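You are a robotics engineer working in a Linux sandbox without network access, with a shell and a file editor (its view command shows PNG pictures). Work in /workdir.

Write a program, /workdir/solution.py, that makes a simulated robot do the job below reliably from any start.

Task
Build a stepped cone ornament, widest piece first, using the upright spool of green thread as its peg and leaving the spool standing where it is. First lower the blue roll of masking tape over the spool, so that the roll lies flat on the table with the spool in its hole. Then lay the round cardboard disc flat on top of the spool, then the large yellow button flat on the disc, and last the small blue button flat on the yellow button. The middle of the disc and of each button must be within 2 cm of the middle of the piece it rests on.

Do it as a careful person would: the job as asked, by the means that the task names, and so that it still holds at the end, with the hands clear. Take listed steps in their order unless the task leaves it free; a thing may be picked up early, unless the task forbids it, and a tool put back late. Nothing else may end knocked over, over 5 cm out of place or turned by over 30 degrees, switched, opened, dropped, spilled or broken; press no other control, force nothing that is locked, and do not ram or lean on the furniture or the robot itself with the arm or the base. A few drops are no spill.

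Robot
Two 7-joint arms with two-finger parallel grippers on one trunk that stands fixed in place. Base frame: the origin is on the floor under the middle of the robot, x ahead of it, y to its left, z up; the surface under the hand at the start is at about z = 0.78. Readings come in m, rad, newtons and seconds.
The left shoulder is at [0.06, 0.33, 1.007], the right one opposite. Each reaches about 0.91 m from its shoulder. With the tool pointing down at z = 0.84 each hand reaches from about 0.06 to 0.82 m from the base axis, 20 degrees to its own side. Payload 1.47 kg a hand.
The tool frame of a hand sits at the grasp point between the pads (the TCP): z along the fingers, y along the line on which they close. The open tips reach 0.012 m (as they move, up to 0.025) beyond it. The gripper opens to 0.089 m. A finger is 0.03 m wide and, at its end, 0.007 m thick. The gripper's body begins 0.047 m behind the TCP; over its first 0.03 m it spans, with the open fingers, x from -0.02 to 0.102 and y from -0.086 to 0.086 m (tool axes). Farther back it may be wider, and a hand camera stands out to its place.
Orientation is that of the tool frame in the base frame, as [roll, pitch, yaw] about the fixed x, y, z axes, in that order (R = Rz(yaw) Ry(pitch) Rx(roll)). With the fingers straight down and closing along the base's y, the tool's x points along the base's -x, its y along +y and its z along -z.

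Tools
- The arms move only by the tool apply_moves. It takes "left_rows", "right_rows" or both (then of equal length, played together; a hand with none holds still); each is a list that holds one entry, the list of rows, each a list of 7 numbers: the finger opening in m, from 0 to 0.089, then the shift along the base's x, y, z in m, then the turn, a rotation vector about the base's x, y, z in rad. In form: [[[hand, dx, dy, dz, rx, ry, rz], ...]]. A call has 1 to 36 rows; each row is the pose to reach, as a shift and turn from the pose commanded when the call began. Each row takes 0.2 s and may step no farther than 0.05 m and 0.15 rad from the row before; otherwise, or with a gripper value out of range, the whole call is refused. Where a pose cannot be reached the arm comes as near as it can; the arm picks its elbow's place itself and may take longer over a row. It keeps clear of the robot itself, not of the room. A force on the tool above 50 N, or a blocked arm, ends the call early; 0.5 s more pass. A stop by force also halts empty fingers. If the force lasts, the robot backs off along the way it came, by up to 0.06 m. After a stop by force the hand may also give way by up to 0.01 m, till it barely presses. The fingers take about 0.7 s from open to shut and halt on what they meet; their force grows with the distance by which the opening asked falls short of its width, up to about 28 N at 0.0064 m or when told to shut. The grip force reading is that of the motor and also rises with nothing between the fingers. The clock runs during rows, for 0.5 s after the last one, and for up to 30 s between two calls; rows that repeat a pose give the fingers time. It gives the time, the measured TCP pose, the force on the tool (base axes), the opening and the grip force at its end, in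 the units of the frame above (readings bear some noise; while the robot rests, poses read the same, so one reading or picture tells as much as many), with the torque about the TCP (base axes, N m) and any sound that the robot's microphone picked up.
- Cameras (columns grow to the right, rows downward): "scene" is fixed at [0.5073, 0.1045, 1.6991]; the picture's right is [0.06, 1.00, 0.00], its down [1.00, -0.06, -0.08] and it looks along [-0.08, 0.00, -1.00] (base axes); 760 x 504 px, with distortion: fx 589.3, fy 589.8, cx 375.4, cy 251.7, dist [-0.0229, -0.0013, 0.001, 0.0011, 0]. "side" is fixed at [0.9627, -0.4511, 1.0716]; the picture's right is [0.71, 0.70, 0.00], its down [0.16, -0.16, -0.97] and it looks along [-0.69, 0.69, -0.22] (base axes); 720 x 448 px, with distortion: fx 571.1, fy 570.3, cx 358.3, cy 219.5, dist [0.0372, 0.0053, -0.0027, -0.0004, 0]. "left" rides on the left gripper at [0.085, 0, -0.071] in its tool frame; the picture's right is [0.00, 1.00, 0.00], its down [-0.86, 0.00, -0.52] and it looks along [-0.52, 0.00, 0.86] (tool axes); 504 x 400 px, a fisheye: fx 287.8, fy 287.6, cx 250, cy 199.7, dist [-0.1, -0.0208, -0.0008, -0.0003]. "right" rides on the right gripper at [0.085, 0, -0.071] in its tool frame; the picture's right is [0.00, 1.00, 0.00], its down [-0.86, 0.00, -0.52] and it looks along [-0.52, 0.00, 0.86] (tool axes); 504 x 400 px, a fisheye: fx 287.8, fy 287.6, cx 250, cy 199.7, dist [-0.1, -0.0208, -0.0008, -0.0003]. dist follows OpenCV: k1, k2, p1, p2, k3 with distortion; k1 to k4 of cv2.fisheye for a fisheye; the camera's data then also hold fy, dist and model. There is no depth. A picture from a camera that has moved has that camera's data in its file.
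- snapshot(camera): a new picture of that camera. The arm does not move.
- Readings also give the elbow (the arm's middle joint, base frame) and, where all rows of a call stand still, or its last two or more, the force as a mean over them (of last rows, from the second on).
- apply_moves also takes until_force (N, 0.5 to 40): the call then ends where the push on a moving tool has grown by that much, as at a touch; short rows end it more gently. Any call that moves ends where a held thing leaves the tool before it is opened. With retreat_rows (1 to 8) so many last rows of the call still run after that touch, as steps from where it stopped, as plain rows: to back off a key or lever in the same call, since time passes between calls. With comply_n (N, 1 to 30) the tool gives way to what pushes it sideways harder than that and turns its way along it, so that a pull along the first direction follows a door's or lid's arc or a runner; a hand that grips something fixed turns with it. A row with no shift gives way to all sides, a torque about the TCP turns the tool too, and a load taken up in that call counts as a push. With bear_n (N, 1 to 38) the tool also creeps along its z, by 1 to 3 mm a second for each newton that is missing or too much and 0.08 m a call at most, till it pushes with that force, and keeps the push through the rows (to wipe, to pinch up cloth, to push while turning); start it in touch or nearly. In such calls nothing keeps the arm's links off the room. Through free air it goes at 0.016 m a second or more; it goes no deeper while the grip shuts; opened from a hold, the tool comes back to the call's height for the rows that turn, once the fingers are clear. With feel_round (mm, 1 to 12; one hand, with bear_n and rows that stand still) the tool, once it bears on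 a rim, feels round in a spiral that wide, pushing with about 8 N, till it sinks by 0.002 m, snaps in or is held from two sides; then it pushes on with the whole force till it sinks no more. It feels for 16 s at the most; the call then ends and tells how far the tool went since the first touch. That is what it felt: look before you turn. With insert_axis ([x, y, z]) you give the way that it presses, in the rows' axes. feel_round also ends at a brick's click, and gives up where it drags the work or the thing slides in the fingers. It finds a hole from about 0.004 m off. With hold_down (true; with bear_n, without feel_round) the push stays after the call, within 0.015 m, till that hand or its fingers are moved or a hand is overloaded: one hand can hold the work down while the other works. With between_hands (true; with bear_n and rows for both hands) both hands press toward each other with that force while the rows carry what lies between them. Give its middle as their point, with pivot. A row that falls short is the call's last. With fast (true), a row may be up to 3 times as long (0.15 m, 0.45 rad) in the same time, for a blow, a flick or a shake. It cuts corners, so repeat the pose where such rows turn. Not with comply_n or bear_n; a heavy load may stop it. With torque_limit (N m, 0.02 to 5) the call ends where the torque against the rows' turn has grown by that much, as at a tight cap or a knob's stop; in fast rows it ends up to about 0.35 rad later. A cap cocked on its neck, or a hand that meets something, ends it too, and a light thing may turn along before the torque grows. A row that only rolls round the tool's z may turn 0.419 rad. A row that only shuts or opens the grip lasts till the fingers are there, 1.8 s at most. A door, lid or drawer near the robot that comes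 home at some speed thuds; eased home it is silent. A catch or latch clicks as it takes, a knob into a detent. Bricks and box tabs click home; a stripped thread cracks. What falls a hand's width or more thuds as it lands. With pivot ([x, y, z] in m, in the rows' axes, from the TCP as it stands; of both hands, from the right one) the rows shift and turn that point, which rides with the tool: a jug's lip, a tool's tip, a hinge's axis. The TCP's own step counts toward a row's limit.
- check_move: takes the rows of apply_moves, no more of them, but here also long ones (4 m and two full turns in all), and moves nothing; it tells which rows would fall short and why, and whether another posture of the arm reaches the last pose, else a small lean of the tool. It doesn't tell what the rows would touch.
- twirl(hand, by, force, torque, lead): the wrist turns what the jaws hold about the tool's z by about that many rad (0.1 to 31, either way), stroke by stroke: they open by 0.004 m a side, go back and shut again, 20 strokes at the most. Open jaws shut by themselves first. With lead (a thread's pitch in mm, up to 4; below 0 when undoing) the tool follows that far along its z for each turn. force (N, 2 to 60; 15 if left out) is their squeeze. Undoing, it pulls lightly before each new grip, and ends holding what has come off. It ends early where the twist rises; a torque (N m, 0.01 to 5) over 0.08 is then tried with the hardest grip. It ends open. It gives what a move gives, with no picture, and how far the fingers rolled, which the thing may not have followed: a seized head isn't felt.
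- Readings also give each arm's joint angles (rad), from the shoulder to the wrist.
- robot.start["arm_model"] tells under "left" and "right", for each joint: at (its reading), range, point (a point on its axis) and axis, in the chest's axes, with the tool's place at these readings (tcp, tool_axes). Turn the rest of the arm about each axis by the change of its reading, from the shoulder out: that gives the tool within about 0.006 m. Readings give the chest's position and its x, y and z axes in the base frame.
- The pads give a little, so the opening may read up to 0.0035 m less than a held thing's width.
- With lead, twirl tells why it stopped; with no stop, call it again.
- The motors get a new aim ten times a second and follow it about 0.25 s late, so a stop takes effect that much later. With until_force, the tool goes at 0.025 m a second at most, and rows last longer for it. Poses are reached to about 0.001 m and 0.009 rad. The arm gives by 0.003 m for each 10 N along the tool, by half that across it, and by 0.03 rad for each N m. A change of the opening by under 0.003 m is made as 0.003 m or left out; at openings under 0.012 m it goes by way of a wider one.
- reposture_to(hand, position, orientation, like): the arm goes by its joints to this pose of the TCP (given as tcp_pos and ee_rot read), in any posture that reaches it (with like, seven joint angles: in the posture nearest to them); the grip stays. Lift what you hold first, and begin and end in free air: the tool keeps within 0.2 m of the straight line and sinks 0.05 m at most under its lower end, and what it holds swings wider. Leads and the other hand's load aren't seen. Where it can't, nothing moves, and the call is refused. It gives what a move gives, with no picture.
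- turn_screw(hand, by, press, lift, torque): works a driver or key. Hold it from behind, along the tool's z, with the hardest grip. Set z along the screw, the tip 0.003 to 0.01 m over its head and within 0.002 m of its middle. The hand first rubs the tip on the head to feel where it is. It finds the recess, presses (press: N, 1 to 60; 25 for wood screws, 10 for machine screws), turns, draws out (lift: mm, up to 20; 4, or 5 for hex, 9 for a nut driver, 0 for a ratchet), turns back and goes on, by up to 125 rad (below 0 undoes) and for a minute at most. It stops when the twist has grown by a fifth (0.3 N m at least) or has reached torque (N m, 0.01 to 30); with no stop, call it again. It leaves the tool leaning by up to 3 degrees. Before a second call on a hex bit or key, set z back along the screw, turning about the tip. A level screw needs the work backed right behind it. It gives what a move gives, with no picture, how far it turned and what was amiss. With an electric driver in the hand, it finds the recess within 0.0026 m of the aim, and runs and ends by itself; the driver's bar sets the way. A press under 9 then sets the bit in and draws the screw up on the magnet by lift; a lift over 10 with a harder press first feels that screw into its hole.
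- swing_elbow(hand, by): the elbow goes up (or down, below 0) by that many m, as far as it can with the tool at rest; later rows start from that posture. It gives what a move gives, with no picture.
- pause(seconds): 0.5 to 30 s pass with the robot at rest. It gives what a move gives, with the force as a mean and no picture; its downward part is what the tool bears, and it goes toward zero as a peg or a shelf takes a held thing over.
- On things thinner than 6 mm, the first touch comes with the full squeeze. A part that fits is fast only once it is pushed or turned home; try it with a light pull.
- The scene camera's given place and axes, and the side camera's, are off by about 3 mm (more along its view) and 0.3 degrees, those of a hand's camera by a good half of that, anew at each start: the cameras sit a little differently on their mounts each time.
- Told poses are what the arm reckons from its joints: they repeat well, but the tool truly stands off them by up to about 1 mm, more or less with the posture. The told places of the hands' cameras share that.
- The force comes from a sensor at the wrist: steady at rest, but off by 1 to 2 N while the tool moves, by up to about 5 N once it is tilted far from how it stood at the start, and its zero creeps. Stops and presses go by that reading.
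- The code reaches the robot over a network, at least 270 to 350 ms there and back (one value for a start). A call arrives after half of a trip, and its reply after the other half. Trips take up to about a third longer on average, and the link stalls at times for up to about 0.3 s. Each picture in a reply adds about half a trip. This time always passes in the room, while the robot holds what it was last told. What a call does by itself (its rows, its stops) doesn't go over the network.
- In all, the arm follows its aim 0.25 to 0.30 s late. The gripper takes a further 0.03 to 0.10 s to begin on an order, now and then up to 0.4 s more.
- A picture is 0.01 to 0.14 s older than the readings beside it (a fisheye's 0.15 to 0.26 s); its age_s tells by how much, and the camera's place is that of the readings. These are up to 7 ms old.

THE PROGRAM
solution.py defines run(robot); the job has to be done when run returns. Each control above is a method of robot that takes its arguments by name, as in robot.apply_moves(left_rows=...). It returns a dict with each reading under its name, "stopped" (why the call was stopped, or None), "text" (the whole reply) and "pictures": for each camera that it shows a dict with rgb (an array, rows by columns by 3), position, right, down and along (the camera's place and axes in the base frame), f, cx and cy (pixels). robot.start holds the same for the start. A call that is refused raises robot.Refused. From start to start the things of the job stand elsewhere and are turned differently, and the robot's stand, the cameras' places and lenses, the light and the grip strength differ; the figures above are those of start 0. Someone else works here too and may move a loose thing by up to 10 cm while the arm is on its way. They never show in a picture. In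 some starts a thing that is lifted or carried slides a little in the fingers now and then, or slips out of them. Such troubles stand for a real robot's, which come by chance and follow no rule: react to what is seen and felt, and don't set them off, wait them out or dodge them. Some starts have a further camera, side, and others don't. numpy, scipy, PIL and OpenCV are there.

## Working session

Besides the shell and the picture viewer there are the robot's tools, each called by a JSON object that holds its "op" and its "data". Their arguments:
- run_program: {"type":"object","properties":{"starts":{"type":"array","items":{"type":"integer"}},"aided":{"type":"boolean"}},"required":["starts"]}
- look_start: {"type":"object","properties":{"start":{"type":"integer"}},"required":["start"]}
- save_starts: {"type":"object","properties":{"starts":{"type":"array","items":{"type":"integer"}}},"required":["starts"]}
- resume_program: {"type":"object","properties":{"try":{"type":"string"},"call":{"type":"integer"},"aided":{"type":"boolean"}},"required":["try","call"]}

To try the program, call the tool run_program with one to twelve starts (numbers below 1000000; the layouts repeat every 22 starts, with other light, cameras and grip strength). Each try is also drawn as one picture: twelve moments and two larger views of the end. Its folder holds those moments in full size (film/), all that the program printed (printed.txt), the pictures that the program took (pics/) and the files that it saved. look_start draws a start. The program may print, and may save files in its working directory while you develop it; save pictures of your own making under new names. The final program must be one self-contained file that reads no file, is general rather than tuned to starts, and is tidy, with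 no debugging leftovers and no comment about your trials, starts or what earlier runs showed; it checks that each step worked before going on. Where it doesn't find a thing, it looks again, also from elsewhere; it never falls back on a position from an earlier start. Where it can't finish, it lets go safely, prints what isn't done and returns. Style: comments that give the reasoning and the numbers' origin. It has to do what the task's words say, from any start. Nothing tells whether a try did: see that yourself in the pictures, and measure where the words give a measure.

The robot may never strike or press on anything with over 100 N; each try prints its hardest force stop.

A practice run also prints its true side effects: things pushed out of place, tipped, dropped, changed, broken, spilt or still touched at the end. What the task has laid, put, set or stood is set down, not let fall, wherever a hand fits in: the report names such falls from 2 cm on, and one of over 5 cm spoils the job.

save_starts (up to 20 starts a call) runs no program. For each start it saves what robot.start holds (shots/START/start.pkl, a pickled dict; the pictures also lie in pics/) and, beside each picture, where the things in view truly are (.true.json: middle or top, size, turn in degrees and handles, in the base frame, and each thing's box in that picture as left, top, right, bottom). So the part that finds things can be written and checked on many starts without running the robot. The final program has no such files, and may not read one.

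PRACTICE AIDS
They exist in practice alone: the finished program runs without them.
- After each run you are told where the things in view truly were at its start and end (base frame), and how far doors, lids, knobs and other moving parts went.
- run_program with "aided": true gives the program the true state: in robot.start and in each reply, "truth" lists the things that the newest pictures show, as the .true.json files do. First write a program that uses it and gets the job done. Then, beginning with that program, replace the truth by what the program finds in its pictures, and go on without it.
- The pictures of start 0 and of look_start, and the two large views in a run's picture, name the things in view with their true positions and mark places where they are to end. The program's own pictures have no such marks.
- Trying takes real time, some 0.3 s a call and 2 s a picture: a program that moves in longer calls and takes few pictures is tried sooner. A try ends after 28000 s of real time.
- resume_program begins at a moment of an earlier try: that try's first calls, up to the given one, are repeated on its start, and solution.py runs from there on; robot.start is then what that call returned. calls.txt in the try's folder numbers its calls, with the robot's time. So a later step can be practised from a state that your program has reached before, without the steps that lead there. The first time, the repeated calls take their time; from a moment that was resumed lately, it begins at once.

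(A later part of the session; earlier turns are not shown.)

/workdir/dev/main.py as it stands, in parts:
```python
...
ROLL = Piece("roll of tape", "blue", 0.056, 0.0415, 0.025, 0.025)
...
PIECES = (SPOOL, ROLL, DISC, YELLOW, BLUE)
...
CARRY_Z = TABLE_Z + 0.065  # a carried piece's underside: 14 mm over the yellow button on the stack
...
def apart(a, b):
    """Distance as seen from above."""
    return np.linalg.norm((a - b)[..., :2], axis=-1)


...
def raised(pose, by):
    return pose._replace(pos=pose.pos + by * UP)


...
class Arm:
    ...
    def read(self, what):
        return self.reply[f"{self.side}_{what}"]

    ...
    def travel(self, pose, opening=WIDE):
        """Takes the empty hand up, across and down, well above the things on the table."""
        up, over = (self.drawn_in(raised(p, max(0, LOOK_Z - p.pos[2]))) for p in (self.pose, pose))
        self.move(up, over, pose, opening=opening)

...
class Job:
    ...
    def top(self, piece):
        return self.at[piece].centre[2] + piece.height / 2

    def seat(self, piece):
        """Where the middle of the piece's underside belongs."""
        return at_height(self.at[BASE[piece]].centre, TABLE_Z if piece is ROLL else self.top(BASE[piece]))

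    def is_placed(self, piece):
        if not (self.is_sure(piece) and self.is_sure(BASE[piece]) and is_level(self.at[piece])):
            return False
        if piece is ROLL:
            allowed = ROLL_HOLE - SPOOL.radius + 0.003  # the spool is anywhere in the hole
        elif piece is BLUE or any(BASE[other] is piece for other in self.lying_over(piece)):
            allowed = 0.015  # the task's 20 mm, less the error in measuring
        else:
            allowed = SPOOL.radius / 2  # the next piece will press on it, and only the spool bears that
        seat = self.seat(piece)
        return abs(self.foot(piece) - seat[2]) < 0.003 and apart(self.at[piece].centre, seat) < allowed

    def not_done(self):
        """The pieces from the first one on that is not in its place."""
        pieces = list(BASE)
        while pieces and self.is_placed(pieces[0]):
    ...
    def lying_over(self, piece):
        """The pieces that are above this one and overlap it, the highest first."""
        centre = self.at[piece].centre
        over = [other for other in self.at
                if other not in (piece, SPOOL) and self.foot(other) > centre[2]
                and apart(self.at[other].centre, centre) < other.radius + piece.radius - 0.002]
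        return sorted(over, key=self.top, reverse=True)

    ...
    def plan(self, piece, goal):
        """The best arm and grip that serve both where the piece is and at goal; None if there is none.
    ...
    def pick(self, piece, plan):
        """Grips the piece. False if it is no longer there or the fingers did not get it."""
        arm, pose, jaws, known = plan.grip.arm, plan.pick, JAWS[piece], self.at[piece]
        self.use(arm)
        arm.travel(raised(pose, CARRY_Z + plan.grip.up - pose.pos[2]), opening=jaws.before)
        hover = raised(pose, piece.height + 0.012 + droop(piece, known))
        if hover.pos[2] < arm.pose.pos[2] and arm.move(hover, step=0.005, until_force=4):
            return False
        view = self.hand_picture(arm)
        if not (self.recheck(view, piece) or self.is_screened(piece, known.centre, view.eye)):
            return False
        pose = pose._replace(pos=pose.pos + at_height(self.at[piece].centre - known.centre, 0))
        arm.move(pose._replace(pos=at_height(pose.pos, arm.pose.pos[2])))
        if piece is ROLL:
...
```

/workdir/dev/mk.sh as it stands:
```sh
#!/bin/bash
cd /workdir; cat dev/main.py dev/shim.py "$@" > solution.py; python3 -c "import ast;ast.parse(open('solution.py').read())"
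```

```bash
cd /workdir && python3 - <<'E'
p='dev/main.py'
s=open(p).read()
old='''        seat = self.seat(piece)
        in_the_way = [other for other in PIECES[PIECES.index(piece) + 1:]
                      if other in self.at and self.top(other) > seat[2] + 0.001
                      and apart(self.at[other].centre, seat) < piece.radius + other.radius + 0.01]
        in_the_way += self.lying_over(piece)
'''
new='''        seat = self.seat(piece)
        later = [other for other in PIECES[PIECES.index(piece) + 1:] if other in self.at]
        in_the_way = [other for other in later if self.top(other) > seat[2] + 0.001
                      and apart(self.at[other].centre, seat) < piece.radius + other.radius + 0.01]
        in_the_way += [other for other in self.lying_over(piece) if other in later]
'''
assert old in s
s=s.replace(old,new)
open(p,'w').write(s)
E
diff dev/final_v1.py dev/main.py; cat dev/mkedge.sh; cat dev/edge.py; cat dev/seq.sh; ls; ls runs 2>/dev/null | tail
```

```text
81a82,90
> def is_on_edge(seen):
>     return seen.normal[2] < np.cos(0.9)  # between a piece that leans on the roll and one that stands in it
> 
> 
> def droop(piece, seen):
>     """How far a tilt puts the piece's low edge under its middle."""
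>     return piece.radius * np.linalg.norm(seen.normal[:2])
> 
> 
154c163
<     first = np.cross(normal, [1.0, 0.0, 0.0])
---
>     first = np.cross(normal, np.eye(3)[abs(normal[:2]).argmin()])
169c178
<     Returns the gaps in pixels, how they depend on (size, x, y, z, two tilts), and which are real.
---
>     Returns the gaps in pixels, how they depend on (size, x, y, z, three turns), and which are real.
170a180
>     normal = np.copysign(1, normal @ (view.eye - centre)) * normal  # of the face that the camera sees
181a192,193
>     across = np.cross(rim - view.eye, np.cross(normal, outward))  # square to the outline as it is seen
>     across /= np.linalg.norm(across, axis=1, keepdims=True)
184c196
<     line = view.sample(rim[:, None] + pixel * steps[:, None] * outward[:, None])
---
>     line = view.sample(rim[:, None] + pixel * steps[:, None] * across[:, None])
190,191c202
<     pull = leverage(view, rim, outward, normal)
<     slope = np.column_stack([radius, pull, np.cross(rim - centre, pull)[:, :2]]) / pixel
---
>     slope = np.column_stack([radius * np.sum(across * outward, 1), across, np.cross(rim - centre, across)]) / pixel
201,202c212,213
<     count, size = 6 if free else 3, 1.0
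<     stiffness = np.array([1e3, 1e4, 1e4, 1e4, 10, 10])[:count]  # 1 / (3 %, 1 cm, 0.3 rad) squared
---
>     count, size = 7 if free else 3, 1.0
>     stiffness = np.array([1e3, 1e4, 1e4, 1e4, 10, 10, 10])[:count]  # 1 / (3 %, 1 cm, 0.3 rad) squared
206c217
<         step, a = np.zeros(6), slope[:, :count]
---
>         step, a = np.zeros(7), slope[:, :count]
213,214c224
<         normal = normal + np.cross([*step[4:], 0], normal)
<         normal /= np.linalg.norm(normal)
---
>         normal = Rotation.from_rotvec(step[4:]).apply(normal)
224c234
<     return Sighting(outline * fill / (1 + misfit ** 2), centre, normal)
---
>     return Sighting(outline * fill / (1 + misfit ** 2), centre, np.copysign(1, normal[2]) * normal)
281c291
< def leaning_sighting(views, piece, middle):
---
> def leaning_sighting(views, piece, middle, spool):
283c293,294
<     tilts = [UP] + [0.82 * UP + 0.57 * heading(a) for a in np.arange(6) * np.pi / 3]  # 35 degrees
---
>     # The fits start level, at 35 degrees (from the spool down to the roll) and at 70 (down in the hole).
>     tilts = [UP, *(0.82 * UP + 0.57 * spokes(UP)[::10]), *(0.34 * UP + 0.94 * spokes(UP)[::5])]
288c299,304
<     return best_of(found)
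---
>     # Edge-on, any stripe of the colour would fit, so that counts only where the roll's wall can stand
>     # a piece up. Its hidden lower part leaves the height open, but it can only be on the table.
>     seen = best_of(seen for seen in found if not is_on_edge(seen) or apart(seen.centre, spool) < ROLL_HOLE)
>     if is_on_edge(seen):
>         return seen._replace(centre=at_height(seen.centre, TABLE_Z + droop(piece, seen)))
>     return seen
567a584,587
>     def is_riding(self, piece):
>         """True for a button up on the disc, which a pinch there would tip off the spool."""
>         return piece in (YELLOW, BLUE) and DISC in self.at and self.foot(piece) > TABLE_Z + SPOOL.height
> 
714c734
<             seen = leaning_sighting(views, piece, guess)
---
>             seen = leaning_sighting(views, piece, guess, self.at[SPOOL].centre)
755c775,776
<                 source[2] = max(TABLE_Z, source[2] - 0.003)
---
>                 # A disc that stands in the roll has its middle just above the roll's top.
>                 source[2] = max(TABLE_Z + is_on_edge(seen) * (piece.radius - 0.005), source[2] - 0.003)
770,771c791,797
<         """A piece that has to go before this one can be taken: one on top, or under the fingers."""
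<         over = self.lying_over(piece)
---
>         """A piece that has to go before this one can be taken: one on top, or under the fingers.
> 
>         Buttons on the stack come down on the disc, and are taken off it once it lies on the table.
>         """
>         if self.is_riding(piece):
>             return DISC
>         over = [other for other in self.lying_over(piece) if not self.is_riding(other)]
798c824
<         hover = raised(pose, piece.height + 0.012 + piece.radius * np.linalg.norm(known.normal[:2]))
---
>         hover = raised(pose, piece.height + 0.012 + droop(piece, known))
865a892,893
>         if hang > 0.97 * piece.radius:  # within 11 degrees of upright a button would stay on its edge
>             grip = grip._replace(lean=grip.lean + 0.4)
881c909
<         hang = piece.radius * np.linalg.norm(self.at[piece].normal[:2])  # of a tilted piece's low edge
---
>         hang = droop(piece, self.at[piece])
922,923c950,951
<         in_the_way = [other for other in PIECES[PIECES.index(piece) + 1:]
<                       if other in self.at and self.top(other) > seat[2] + 0.001
---
>         later = [other for other in PIECES[PIECES.index(piece) + 1:] if other in self.at]
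>         in_the_way = [other for other in later if self.top(other) > seat[2] + 0.001
924a953
>         in_the_way += [other for other in self.lying_over(piece) if other in later]
#!/bin/bash
# counts seed range lower stop
cd /workdir; sed "s/@COUNTS@/($1)/; s/@SEED@/$2/; s/@RANGE@/$3/; s/@LOWER@/$4/g; s/@STOP@/$5/" dev/edge.py > /tmp/edge.py; dev/mk.sh /tmp/edge.py


# ===== development shim: lets go of a piece off the spool's axis, in a random direction =====
_DROPS = dict(zip((ROLL, DISC, YELLOW, BLUE), @COUNTS@))
_RNG = [None]
_move = Arm.move
_los = Job.lay_on_stack
def _lay(self, piece, plan):
    if _RNG[0] is None:
        _RNG[0] = np.random.default_rng(int(abs(self.robot.start["pictures"]["scene"]["position"][0]) * 1e5) + @SEED@)
    if _DROPS[piece] <= 0:
        return _los(self, piece, plan)
    def move(arm, *poses, **k):
        if k.get("step") == 0.025:
            _DROPS[piece] -= 1
            Arm.move = _move
            r, a = _RNG[0].uniform(@RANGE@), _RNG[0].uniform(0, 2 * np.pi)
            p = poses[0]._replace(pos=poses[0].pos + r * heading(a) - @LOWER@ * UP)
            _move(arm, raised(p, @LOWER@), p, **k)
            _say("  ***", f"DROP-{piece.name[:4]}@{1000 * r:.0f} az {np.degrees(a):.0f}")
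            arm.held_width = None
            _move(arm, p, opening=arm.read("grip_width") + (0.012 if piece is ROLL else 0.008))
            raise Slipped
        return _move(arm, *poses, **k)
    Arm.move = move
    try:
        return _los(self, piece, plan)
    finally:
        Arm.move = _move
Job.lay_on_stack = _lay
if @STOP@:
    _ex = Job.examine
    def _e(self, piece, guess):
        r = _ex(self, piece, guess)
        if not any(_DROPS.values()):
            self.look_over(guess, 2.0); self.look_over(guess, -2.0)
            raise GiveUp("enough")
        return r
    Job.examine = _e
#!/bin/bash
for d in /workdir/runs/$1_*; do echo "== ${d##*_}: $(grep -h '\*\*\*\|  transfer\|examine.* t[5-9][0-9] ' $d/trace.txt | sed 's/ (.*//; s/  transfer //; s/ of tape//; s/cardboard //; s/ button//; s/True/+/; s/False/-/; s/ cal.*//; s/\[.*\]//; s/  */ /g' | tr '\n' ';')"; touch $d/skip; done
dev
pics
runs
shots
solution.py
start0
031_start16
031_start17
031_start18
031_start19
032_start1
032_start17
032_start19
032_start20
032_start21
032_start5
```

```bash
cd /workdir && python3 - <<'E'
p='dev/main.py'
s=open(p).read()
old='''        arm.travel(raised(pose, CARRY_Z + plan.grip.up - pose.pos[2]), opening=jaws.before)
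'''
new='''        # With the spool in the roll, 2 mm less a side share the room evenly between spool and wall.
        opening = jaws.before - 0.004 * (piece is ROLL and self.is_placed(ROLL))
        arm.travel(raised(pose, CARRY_Z + plan.grip.up - pose.pos[2]), opening=opening)
'''
assert old in s
s=s.replace(old,new)
old='''    # a piece up. Its hidden lower part leaves the height open, but it can only be on the table.
'''
new='''    # a piece up. Its hidden lower part leaves the height open, so it is taken to stand on the table.
'''
assert old in s
s=s.replace(old,new)
open(p,'w').write(s)
E
cat dev/shim.py; dev/mkedge.sh "0,0,1,0" 2 "0.026, 0.034" 0.0 False; python3 -c "import ast;ast.parse(open('solution.py').read())"
```

```text
# ===== development shim (logging only; not part of the final program) =====
import time as _time, json as _json
_LOG = open("trace.txt", "w")
_N = [0]
def _say(*a): print(*a, file=_LOG, flush=True)
def _f(x): return "[" + " ".join(f"{v:.4f}" for v in x) + "]"
def _s(s): return "none" if s is None else f"q{s.quality:.2f} {_f(s.centre)} t{np.degrees(np.arccos(min(1, s.normal[2]))):.0f}"
_play = Arm.play
def _p(self, path, until_force):
    try:
        return _play(self, path, until_force)
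    finally:
        _N[0] += 1; r = self.reply
        _say(f"    #{_N[0]} {r['time']:.1f} {self.side} n{len(path)} -> {_f(path[-1].pos)} y{path[-1].yaw:.2f} l{path[-1].lean:.2f} o{self.opening:.3f} | {_f(self.read('tcp_pos'))} w{self.read('grip_width')} F{self.read('contact_force')}", (r["stopped"] or "")[:75], "OUT" if "out of reach" in r["text"] else "", r.get("sound", ""))
Arm.play = _p
_TRUTH = [None]
def _pic(self, camera):
    r = self.robot.snapshot(camera=camera); _N[0] += 1; _say(f"    #{_N[0]} picture {camera}")
    if "truth" in r:
        _TRUTH[0] = r["truth"]
        _say("      truth", "; ".join(f"{x['name'][:6]} {_f(x['centre'])} t{x['tilt']}" for x in r["truth"] if x["name"] in ("masking tape", "cardboard disc", "thread spool", "button") and "centre" in x and x["centre"][1] > -0.258))
    return View(r["pictures"][camera], self.table_colours[camera])
Job.picture = _pic
def _wrap(name, show):
    f = getattr(Job, name)
    def g(self, *a, **k):
        t = _time.process_time(); r = f(self, *a, **k); _say(" ", name, show(self, a, r), f"({_time.process_time() - t:.2f}s)"); return r
    setattr(Job, name, g)
_rec = lambda self: "; ".join(f"{p.name[:4]} {_s(s)}" for p, s in self.at.items())
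_wrap("note", lambda self, a, r: _rec(self))
_wrap("survey", lambda self, a, r: _rec(self))
_wrap("recheck", lambda self, a, r: f"{a[1].name} {r} {_s(self.at[a[1]])}")
_wrap("examine", lambda self, a, r: f"{a[0].name} {r} {_s(self.at.get(a[0]))} cal {[len(x.mount_errors) for x in self.arms]}")
_wrap("plan", lambda self, a, r: a[0].name + (" none" if r is None else f" cost {r.cost:.2f} {r.grip.arm.side} lean {r.grip.lean:.2f} shift {r.shift:.3f} left {r.grip.left} turns {r.pick.yaw - r.grip.arm.azimuth(r.pick.pos):.2f} {r.place.yaw - r.grip.arm.azimuth(r.place.pos):.2f}"))
_wrap("hindrance", lambda self, a, r: r and r.name)
_wrap("free_spot", lambda self, a, r: _f(r))
_wrap("pick", lambda self, a, r: f"{a[0].name} {r}")
_wrap("lower", lambda self, a, r: f"{a[0].name} {r} rest {a[1].arm.pose.pos[2] - a[2].pos[2]:.4f}")
_wrap("transfer", lambda self, a, r: f"{a[0].name} {r} {'aside' if len(a) > 2 else ''}")
```

{"op": "run_program", "data": {"starts": [1,5,17,19], "aided": true}}

```text
start 1: the program ran to its end; ended at 431 s after 246 calls; force stops 0; side effects: none; picture: runs/033_start1/film.png
truly, at the start (base frame, m): masking tape middle [0.433, 0.328, 0.792], turned -83.0 degrees; marble table top [0.785, 0.0, 0.78], turned -90.0 degrees; cardboard disc middle [0.451, -0.145, 0.782], turned -17.0 degrees; thread spool middle [0.76, 0.175, 0.801], turned -90.0 degrees; button middle [0.592, -0.172, 0.782], turned 23.0 degrees; button middle [0.47, 0.012, 0.782], turned 109.0 degrees; button middle [0.695, -0.262, 0.782], turned -90.0 degrees; button middle [0.678, -0.335, 0.782], turned 51.0 degrees; wide blue brush middle [0.665, 0.37, 0.786], turned -88.0 degrees; button middle [0.669, -0.372, 0.782], turned 98.0 degrees; thin red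 brush middle [0.7, 0.36, 0.783], turned -82.0 degrees; crayon middle [0.665, -0.47, 0.784], turned -90.0 degrees; red paint pot middle [0.78, 0.27, 0.802], turned -90.0 degrees; drip tile middle [0.77, -0.345, 0.783], turned -82.0 degrees
truly, at the end (base frame, m): masking tape middle [0.759, 0.173, 0.792], turned -117.0 degrees; marble table top [0.785, 0.0, 0.78], turned -90.0 degrees; cardboard disc middle [0.761, 0.176, 0.825], turned 22.0 degrees; thread spool middle [0.76, 0.175, 0.801], turned -90.0 degrees; button middle [0.761, 0.176, 0.829], turned -142.0 degrees; button middle [0.762, 0.177, 0.832], turned 135.0 degrees
truly, parts that move: loaded hot glue stick slides from 0 (shut) to 46 (open) mm: 0 at the start, 0 to 0 on the way, 0 at the end; glue gun trigger turns from 0 (shut) to 24 (open) degrees: -0 at the start, -0 to -0 on the way, -0 at the end
The yellow button slipped out of the fingers.
The yellow button slipped out of the fingers.
The yellow button slipped out of the fingers.
The ornament is built.

start 5: the program ran to its end; ended at 271 s after 154 calls; force stops 0; side effects: none; picture: runs/033_start5/film.png
truly, at the start (base frame, m): masking tape middle [0.297, 0.158, 0.792], turned 78.0 degrees; marble table top [0.635, -0.15, 0.78], turned -90.0 degrees; cardboard disc middle [0.273, -0.165, 0.782], turned -49.0 degrees; thread spool middle [0.588, -0.129, 0.801], turned -90.0 degrees; button middle [0.383, -0.145, 0.782], turned 167.0 degrees; button middle [0.404, -0.066, 0.782], turned -23.0 degrees; button middle [0.545, -0.412, 0.782], turned -90.0 degrees; button middle [0.528, -0.485, 0.782], turned 51.0 degrees; button middle [0.519, -0.522, 0.782], turned 98.0 degrees; wide blue brush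 middle [0.515, 0.22, 0.786], turned -88.0 degrees; drip tile middle [0.62, -0.495, 0.783], turned -82.0 degrees; thin red brush middle [0.55, 0.21, 0.783], turned -82.0 degrees; red paint pot middle [0.63, 0.12, 0.802], turned -90.0 degrees; crayon middle [0.515, -0.62, 0.784], turned -90.0 degrees; hot glue gun middle [0.62, -0.62, 0.832], turned 90.0 degrees; glue gun trigger middle [0.62, -0.614, 0.815], turned to -0.0 degrees (shut 0.0, open 24.0)
truly, at the end (base frame, m): masking tape middle [0.588, -0.128, 0.792], turned 36.0 degrees; marble table top [0.635, -0.15, 0.78], turned -90.0 degrees; cardboard disc middle [0.588, -0.127, 0.825], turned -31.0 degrees; thread spool middle [0.588, -0.129, 0.801], turned -90.0 degrees; button middle [0.589, -0.125, 0.829], turned 164.0 degrees; button middle [0.591, -0.125, 0.832], turned -38.0 degrees; button middle [0.519, -0.522, 0.782], turned 98.0 degrees; button middle [0.528, -0.485, 0.782], turned 51.0 degrees; crayon middle [0.515, -0.62, 0.784], turned -90.0 degrees; button middle [0.545, -0.412, 0.782], turned -90.0 degrees; sponge middle [0.56, 0.42, 0.796]; sanding block middle [0.56, 0.56, 0.795], turned -90.0 degrees; loaded hot glue stick middle [0.62, -0.667, 0.884], slid to 0.0 (shut 0.0, open 0.046); hot glue gun middle [0.62, -0.62, 0.832], turned 90.0 degrees; drip tile middle [0.62, -0.495, 0.783], turned -82.0 degrees; glue gun trigger middle [0.62, -0.614, 0.815], turned to -0.0 degrees (shut 0.0, open 24.0)
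truly, parts that move: glue gun trigger turns from 0 (shut) to 24 (open) degrees: -0 at the start, -0 to -0 on the way, -0 at the end; loaded hot glue stick slides from 0 (shut) to 46 (open) mm: 0 at the start, 0 to 0 on the way, 0 at the end
The yellow button slipped out of the fingers.
The ornament is built.

start 17: the program ran to its end; ended at 328 s after 162 calls; force stops 0; side effects: none; picture: runs/033_start17/film.png
truly, at the start (base frame, m): masking tape middle [0.64, 0.105, 0.792], turned -174.0 degrees; marble table top [0.735, 0.0, 0.78], turned -90.0 degrees; cardboard disc middle [0.436, -0.122, 0.782], turned -166.0 degrees; thread spool middle [0.55, 0.026, 0.801], turned -90.0 degrees; button middle [0.56, -0.139, 0.782], turned -41.0 degrees; button middle [0.346, 0.07, 0.782], turned -23.0 degrees; button middle [0.645, -0.262, 0.782], turned -90.0 degrees; wide blue brush middle [0.615, 0.37, 0.786], turned -88.0 degrees; button middle [0.628, -0.335, 0.782], turned 51.0 degrees; thin red brush middle [0.65, 0.36, 0.783], turned -82.0 degrees; button middle [0.619, -0.372, 0.782], turned 98.0 degrees; red paint pot middle [0.73, 0.27, 0.802], turned -90.0 degrees; drip tile middle [0.72, -0.345, 0.783], turned -82.0 degrees; crayon middle [0.615, -0.47, 0.784], turned -90.0 degrees; red paint cap middle [0.765, 0.325, 0.785], turned -90.0 degrees
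truly, at the end (base frame, m): masking tape middle [0.55, 0.025, 0.792], turned -152.0 degrees; marble table top [0.735, 0.0, 0.78], turned -90.0 degrees; cardboard disc middle [0.551, 0.028, 0.825], turned -107.0 degrees; thread spool middle [0.55, 0.027, 0.801], turned -89.0 degrees; button middle [0.552, 0.03, 0.829], turned 17.0 degrees; button middle [0.552, 0.03, 0.832], turned -41.0 degrees; crayon middle [0.615, -0.47, 0.784], turned -90.0 degrees; eraser middle [0.62, -0.57, 0.786], turned -90.0 degrees; wide blue brush middle [0.615, 0.37, 0.786], turned -88.0 degrees; button middle [0.619, -0.372, 0.782], turned 98.0 degrees; button middle [0.628, -0.335, 0.782], turned 51.0 degrees
truly, parts that move: loaded hot glue stick slides from 0 (shut) to 46 (open) mm: 0 at the start, 0 to 0 on the way, 0 at the end; glue gun trigger turns from 0 (shut) to 24 (open) degrees: -0 at the start, -0 to -0 on the way, -0 at the end
The yellow button slipped out of the fingers.
The ornament is built.

start 19: the program ran to its end; ended at 310 s after 174 calls; force stops 0; side effects: none; picture: runs/033_start19/film.png
truly, at the start (base frame, m): masking tape middle [0.286, 0.119, 0.792], turned 1.0 degrees; marble table top [0.585, -0.1, 0.78], turned -90.0 degrees; cardboard disc middle [0.355, -0.131, 0.782], turned 20.0 degrees; thread spool middle [0.652, -0.054, 0.801], turned -90.0 degrees; button middle [0.326, -0.074, 0.782], turned 82.0 degrees; button middle [0.443, -0.021, 0.782], turned -84.0 degrees; wide blue brush middle [0.465, 0.27, 0.786], turned -88.0 degrees; thin red brush middle [0.5, 0.26, 0.783], turned -82.0 degrees; red paint pot middle [0.58, 0.17, 0.802], turned -90.0 degrees; button middle [0.495, -0.362, 0.782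], turned -90.0 degrees; red paint cap middle [0.615, 0.225, 0.785], turned -90.0 degrees; button middle [0.478, -0.435, 0.782], turned 51.0 degrees; brush water glass middle [0.6, 0.35, 0.826], turned -90.0 degrees; button middle [0.469, -0.472, 0.782], turned 98.0 degrees
truly, at the end (base frame, m): masking tape middle [0.653, -0.054, 0.792], turned -36.0 degrees; marble table top [0.585, -0.1, 0.78], turned -90.0 degrees; cardboard disc middle [0.653, -0.054, 0.825], turned -71.0 degrees; thread spool middle [0.652, -0.054, 0.801], turned -90.0 degrees; button middle [0.655, -0.055, 0.829], turned -93.0 degrees; button middle [0.656, -0.056, 0.832], turned -70.0 degrees; button middle [0.469, -0.472, 0.782], turned 98.0 degrees; crayon middle [0.465, -0.57, 0.784], turned -90.0 degrees; button middle [0.478, -0.435, 0.782], turned 51.0 degrees; sponge middle [0.51, 0.47, 0.796]; loaded hot glue stick middle [0.57, -0.617, 0.884], slid to 0.0 (shut 0.0, open 0.046); button middle [0.495, -0.362, 0.782], turned -90.0 degrees; sanding block middle [0.51, 0.61, 0.795], turned -90.0 degrees; hot glue gun middle [0.57, -0.57, 0.832], turned 90.0 degrees; eraser middle [0.47, -0.67, 0.786], turned -90.0 degrees; glue gun trigger middle [0.57, -0.564, 0.815], turned to -0.0 degrees (shut 0.0, open 24.0)
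truly, parts that move: loaded hot glue stick slides from 0 (shut) to 46 (open) mm: 0 at the start, 0 to 0 on the way, 0 at the end; glue gun trigger turns from 0 (shut) to 24 (open) degrees: -0 at the start, -0 to -0 on the way, -0 at the end
The yellow button slipped out of the fingers.
The ornament is built.
```

```bash
cd /workdir && dev/seq.sh 033
```

```text
== start1: roll + ;disc + ;yellow - ;yellow - ; *** DROP-yell@33 az 237;yellow - ;disc + aside;roll + aside;yellow + aside;roll + ;disc + ;yellow + ;blue + ;
== start17: roll - ;roll + ;disc + ; *** DROP-yell@33 az 296;yellow - ; examine disc + q0.73 t68;disc + aside;disc + ;yellow + ;blue + ;
== start19: blue - aside;blue + aside;roll + ;disc + ; *** DROP-yell@31 az 89;yellow - ;disc + aside;disc + ;yellow + ;blue + ;
== start5: roll + ;disc - ;disc + ; *** DROP-yell@33 az 29;yellow - ; examine disc + q0.75 t71;disc + aside;disc + ;yellow + ;blue + ;
```

View /workdir/runs/033_start1/film.png

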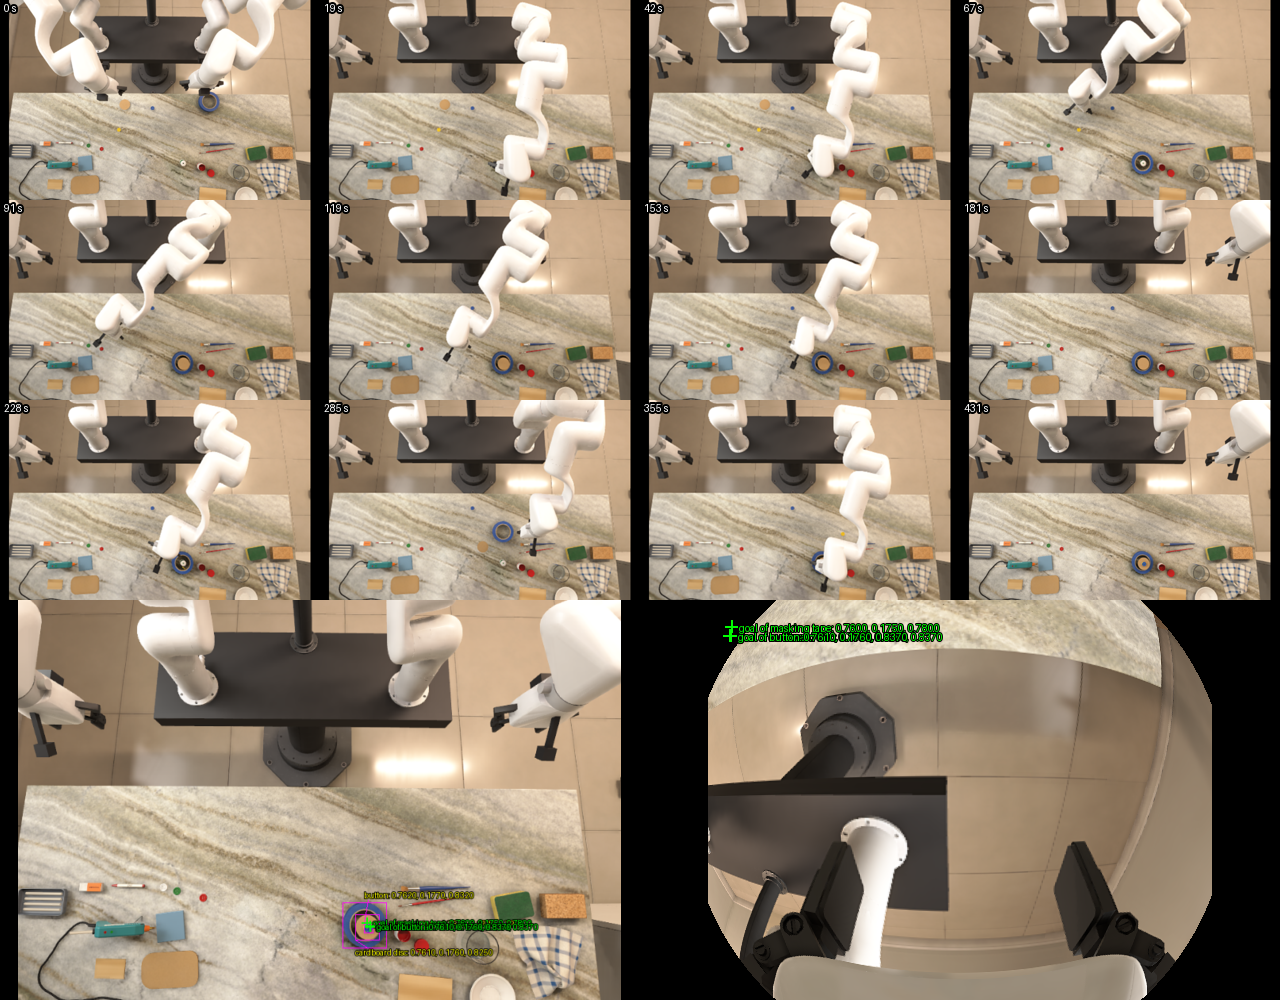

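```bash
cd /workdir && dev/mkedge.sh "0,0,1,1" 2 "0.012, 0.034" 0.0 False
```

```text
(no output)
```

{"op": "run_program", "data": {"starts": [19,17,16,18,3,8], "aided": true}}

```text
start 19: the program ran to its end; ended at 434 s after 240 calls; force stops 0; side effects: none; picture: runs/034_start19/film.png
truly, at the start (base frame, m): masking tape middle [0.286, 0.119, 0.792], turned 1.0 degrees; marble table top [0.585, -0.1, 0.78], turned -90.0 degrees; cardboard disc middle [0.355, -0.131, 0.782], turned 20.0 degrees; thread spool middle [0.652, -0.054, 0.801], turned -90.0 degrees; button middle [0.326, -0.074, 0.782], turned 82.0 degrees; button middle [0.443, -0.021, 0.782], turned -84.0 degrees; wide blue brush middle [0.465, 0.27, 0.786], turned -88.0 degrees; thin red brush middle [0.5, 0.26, 0.783], turned -82.0 degrees; red paint pot middle [0.58, 0.17, 0.802], turned -90.0 degrees; button middle [0.495, -0.362, 0.782], turned -90.0 degrees; red paint cap middle [0.615, 0.225, 0.785], turned -90.0 degrees; button middle [0.478, -0.435, 0.782], turned 51.0 degrees; brush water glass middle [0.6, 0.35, 0.826], turned -90.0 degrees; button middle [0.469, -0.472, 0.782], turned 98.0 degrees
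truly, at the end (base frame, m): masking tape middle [0.653, -0.056, 0.792], turned -34.0 degrees; marble table top [0.585, -0.1, 0.78], turned -90.0 degrees; cardboard disc middle [0.652, -0.054, 0.825], turned -20.0 degrees; thread spool middle [0.652, -0.055, 0.801], turned -90.0 degrees; button middle [0.652, -0.054, 0.829], turned -126.0 degrees; button middle [0.652, -0.054, 0.832], turned -82.0 degrees; button middle [0.469, -0.472, 0.782], turned 98.0 degrees; crayon middle [0.465, -0.57, 0.784], turned -90.0 degrees; button middle [0.478, -0.435, 0.782], turned 51.0 degrees; sponge middle [0.51, 0.47, 0.796]; loaded hot glue stick middle [0.57, -0.617, 0.884], slid to 0.0 (shut 0.0, open 0.046); button middle [0.495, -0.362, 0.782], turned -90.0 degrees; sanding block middle [0.51, 0.61, 0.795], turned -90.0 degrees; hot glue gun middle [0.57, -0.57, 0.832], turned 90.0 degrees; eraser middle [0.47, -0.67, 0.786], turned -90.0 degrees; glue gun trigger middle [0.57, -0.564, 0.815], turned to -0.0 degrees (shut 0.0, open 24.0)
truly, parts that move: loaded hot glue stick slides from 0 (shut) to 46 (open) mm: 0 at the start, 0 to 0 on the way, 0 at the end; glue gun trigger turns from 0 (shut) to 24 (open) degrees: -0 at the start, -0 to -0 on the way, -0 at the end
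The yellow button slipped out of the fingers.
The blue button slipped out of the fingers.
The ornament is built.

start 17: the program ran to its end; ended at 708 s after 349 calls; force stops 0; side effects: none; picture: runs/034_start17/film.png
truly, at the start (base frame, m): masking tape middle [0.64, 0.105, 0.792], turned -174.0 degrees; marble table top [0.735, 0.0, 0.78], turned -90.0 degrees; cardboard disc middle [0.436, -0.122, 0.782], turned -166.0 degrees; thread spool middle [0.55, 0.026, 0.801], turned -90.0 degrees; button middle [0.56, -0.139, 0.782], turned -41.0 degrees; button middle [0.346, 0.07, 0.782], turned -23.0 degrees; button middle [0.645, -0.262, 0.782], turned -90.0 degrees; wide blue brush middle [0.615, 0.37, 0.786], turned -88.0 degrees; button middle [0.628, -0.335, 0.782], turned 51.0 degrees; thin red brush middle [0.65, 0.36, 0.783], turned -82.0 degrees; button middle [0.619, -0.372, 0.782], turned 98.0 degrees; red paint pot middle [0.73, 0.27, 0.802], turned -90.0 degrees; drip tile middle [0.72, -0.345, 0.783], turned -82.0 degrees; crayon middle [0.615, -0.47, 0.784], turned -90.0 degrees; red paint cap middle [0.765, 0.325, 0.785], turned -90.0 degrees
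truly, at the end (base frame, m): masking tape middle [0.55, 0.03, 0.792], turned -180.0 degrees; marble table top [0.735, 0.0, 0.78], turned -90.0 degrees; cardboard disc middle [0.551, 0.026, 0.825], turned -95.0 degrees; thread spool middle [0.55, 0.027, 0.801], turned -89.0 degrees; button middle [0.551, 0.025, 0.829], turned -4.0 degrees; button middle [0.551, 0.025, 0.832], turned -31.0 degrees; crayon middle [0.615, -0.47, 0.784], turned -90.0 degrees; eraser middle [0.62, -0.57, 0.786], turned -90.0 degrees; wide blue brush middle [0.615, 0.37, 0.786], turned -88.0 degrees; button middle [0.619, -0.372, 0.782], turned 98.0 degrees; button middle [0.628, -0.335, 0.782], turned 51.0 degrees; sponge middle [0.66, 0.57, 0.796]
truly, parts that move: loaded hot glue stick slides from 0 (shut) to 46 (open) mm: 0 at the start, 0 to 0 on the way, 0 at the end; glue gun trigger turns from 0 (shut) to 24 (open) degrees: -0 at the start, -0 to -0 on the way, -0 at the end
The yellow button slipped out of the fingers.
The blue button slipped out of the fingers.
The ornament is built.

start 16: the program ran to its end; ended at 485 s after 276 calls; force stops 0; side effects: none; picture: runs/034_start16/film.png
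truly, at the start (base frame, m): masking tape middle [0.491, 0.269, 0.792], turned 158.0 degrees; marble table top [0.785, 0.0, 0.78], turned -90.0 degrees; cardboard disc middle [0.493, -0.112, 0.782], turned 155.0 degrees; thread spool middle [0.746, 0.086, 0.801], turned -90.0 degrees; button middle [0.576, -0.07, 0.782], turned -170.0 degrees; button middle [0.477, 0.023, 0.782], turned 138.0 degrees; wide blue brush middle [0.665, 0.37, 0.786], turned -88.0 degrees; thin red brush middle [0.7, 0.36, 0.783], turned -82.0 degrees; red paint pot middle [0.78, 0.27, 0.802], turned -90.0 degrees; red paint cap middle [0.815, 0.325, 0.785], turned -90.0 degrees; brush water glass middle [0.8, 0.45, 0.826], turned -90.0 degrees; sponge middle [0.71, 0.57, 0.796]
truly, at the end (base frame, m): masking tape middle [0.746, 0.088, 0.792], turned -169.0 degrees; marble table top [0.785, 0.0, 0.78], turned -90.0 degrees; cardboard disc middle [0.747, 0.086, 0.825], turned -151.0 degrees; thread spool middle [0.746, 0.086, 0.801], turned -90.0 degrees; button middle [0.748, 0.087, 0.829], turned -120.0 degrees; button middle [0.749, 0.088, 0.832], turned 110.0 degrees
The yellow button slipped out of the fingers.
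The blue button slipped out of the fingers.
The ornament is built.

start 18: the program ran to its end; ended at 500 s after 280 calls; force stops 0; side effects: none; picture: runs/034_start18/film.png
truly, at the start (base frame, m): masking tape middle [0.517, 0.211, 0.792], turned -180.0 degrees; marble table top [0.785, -0.1, 0.78], turned -90.0 degrees; cardboard disc middle [0.574, -0.122, 0.782], turned 58.0 degrees; thread spool middle [0.457, -0.149, 0.801], turned -90.0 degrees; button middle [0.599, -0.193, 0.782], turned -78.0 degrees; button middle [0.576, -0.021, 0.782], turned 13.0 degrees; button middle [0.695, -0.362, 0.782], turned -90.0 degrees; wide blue brush middle [0.665, 0.27, 0.786], turned -88.0 degrees; button middle [0.678, -0.435, 0.782], turned 51.0 degrees; button middle [0.669, -0.472, 0.782], turned 98.0 degrees; thin red brush middle [0.7, 0.26, 0.783], turned -82.0 degrees; red paint pot middle [0.78, 0.17, 0.802], turned -90.0 degrees; drip tile middle [0.77, -0.445, 0.783], turned -82.0 degrees; crayon middle [0.665, -0.57, 0.784], turned -90.0 degrees
truly, at the end (base frame, m): masking tape middle [0.456, -0.151, 0.792], turned 145.0 degrees; marble table top [0.785, -0.1, 0.78], turned -90.0 degrees; cardboard disc middle [0.459, -0.149, 0.825], turned 15.0 degrees; thread spool middle [0.457, -0.149, 0.801], turned -90.0 degrees; button middle [0.457, -0.15, 0.829], turned -126.0 degrees; button middle [0.459, -0.148, 0.832], turned -53.0 degrees
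truly, parts that move: loaded hot glue stick slides from 0 (shut) to 46 (open) mm: 0 at the start, 0 to 0 on the way, 0 at the end
The yellow button slipped out of the fingers.
The blue button slipped out of the fingers.
The ornament is built.

start 3: the program ran to its end; ended at 579 s after 288 calls; force stops 0; side effects: none; picture: runs/034_start3/film.png
truly, at the start (base frame, m): masking tape middle [0.391, 0.291, 0.792], turned 112.0 degrees; marble table top [0.735, 0.0, 0.78], turned -90.0 degrees; cardboard disc middle [0.375, -0.078, 0.782], turned 124.0 degrees; thread spool middle [0.608, 0.075, 0.801], turned -90.0 degrees; button middle [0.446, 0.041, 0.782], turned -175.0 degrees; button middle [0.479, 0.072, 0.782], turned -133.0 degrees; button middle [0.645, -0.262, 0.782], turned -90.0 degrees; wide blue brush middle [0.615, 0.37, 0.786], turned -88.0 degrees; button middle [0.628, -0.335, 0.782], turned 51.0 degrees; thin red brush middle [0.65, 0.36, 0.783], turned -82.0 degrees; button middle [0.619, -0.372, 0.782], turned 98.0 degrees; red paint pot middle [0.73, 0.27, 0.802], turned -90.0 degrees; drip tile middle [0.72, -0.345, 0.783], turned -82.0 degrees
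truly, at the end (base frame, m): masking tape middle [0.608, 0.074, 0.792], turned 94.0 degrees; marble table top [0.735, 0.0, 0.78], turned -90.0 degrees; cardboard disc middle [0.604, 0.063, 0.81], turned 154.0 degrees; thread spool middle [0.609, 0.078, 0.801], turned -89.0 degrees; button middle [0.598, 0.055, 0.79], turned 168.0 degrees; button middle [0.597, 0.048, 0.789], turned -126.0 degrees; crayon middle [0.615, -0.47, 0.784], turned -90.0 degrees; eraser middle [0.62, -0.57, 0.786], turned -90.0 degrees; wide blue brush middle [0.615, 0.37, 0.786], turned -88.0 degrees; button middle [0.619, -0.372, 0.782], turned 98.0 degrees; button middle [0.628, -0.335, 0.782], turned 51.0 degrees; sponge middle [0.66, 0.57, 0.796]
truly, parts that move: loaded hot glue stick slides from 0 (shut) to 46 (open) mm: 0 at the start, 0 to 0 on the way, 0 at the end; glue gun trigger turns from 0 (shut) to 24 (open) degrees: -0 at the start, -0 to -0 on the way, -0 at the end
The yellow button slipped out of the fingers.
The blue button slipped out of the fingers.
Stopped, as the cardboard disc can't be found. Not in place: cardboard disc, yellow button, blue button

start 8: the program ran to its end; ended at 721 s after 381 calls; force stops 0; side effects: none; picture: runs/034_start8/film.png
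truly, at the start (base frame, m): masking tape middle [0.499, 0.19, 0.792], turned -87.0 degrees; marble table top [0.735, -0.05, 0.78], turned -90.0 degrees; cardboard disc middle [0.451, -0.162, 0.782], turned 78.0 degrees; thread spool middle [0.545, 0.034, 0.801], turned -90.0 degrees; button middle [0.501, -0.218, 0.782], turned -56.0 degrees; button middle [0.506, -0.05, 0.782], turned 157.0 degrees; wide blue brush middle [0.615, 0.32, 0.786], turned -88.0 degrees; thin red brush middle [0.65, 0.31, 0.783], turned -82.0 degrees; button middle [0.645, -0.312, 0.782], turned -90.0 degrees; red paint pot middle [0.73, 0.22, 0.802], turned -90.0 degrees; button middle [0.628, -0.385, 0.782], turned 51.0 degrees; button middle [0.619, -0.422, 0.782], turned 98.0 degrees; red paint cap middle [0.765, 0.275, 0.785], turned -90.0 degrees; drip tile middle [0.72, -0.395, 0.783], turned -82.0 degrees; brush water glass middle [0.75, 0.4, 0.826], turned -90.0 degrees
truly, at the end (base frame, m): masking tape middle [0.544, 0.036, 0.792], turned -68.0 degrees; marble table top [0.735, -0.05, 0.78], turned -90.0 degrees; cardboard disc middle [0.546, 0.033, 0.825], turned 57.0 degrees; thread spool middle [0.545, 0.034, 0.801], turned -91.0 degrees; button middle [0.546, 0.031, 0.829], turned 97.0 degrees; button middle [0.518, 0.031, 0.791], turned -31.0 degrees; crayon middle [0.615, -0.52, 0.784], turned -90.0 degrees; button middle [0.619, -0.422, 0.782], turned 98.0 degrees; button middle [0.628, -0.385, 0.782], turned 51.0 degrees; eraser middle [0.62, -0.62, 0.786], turned -90.0 degrees; wide blue brush middle [0.615, 0.32, 0.786], turned -88.0 degrees
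truly, parts that move: glue gun trigger turns from 0 (shut) to 24 (open) degrees: -0 at the start, -0 to -0 on the way, -0 at the end; loaded hot glue stick slides from 0 (shut) to 46 (open) mm: 0 at the start, 0 to 0 on the way, 0 at the end
The yellow button slipped out of the fingers.
The yellow button slipped out of the fingers.
The cardboard disc slipped out of the fingers.
The yellow button slipped out of the fingers.
The blue button slipped out of the fingers.
Stopped, as the blue button can't be found. Not in place: blue button
```

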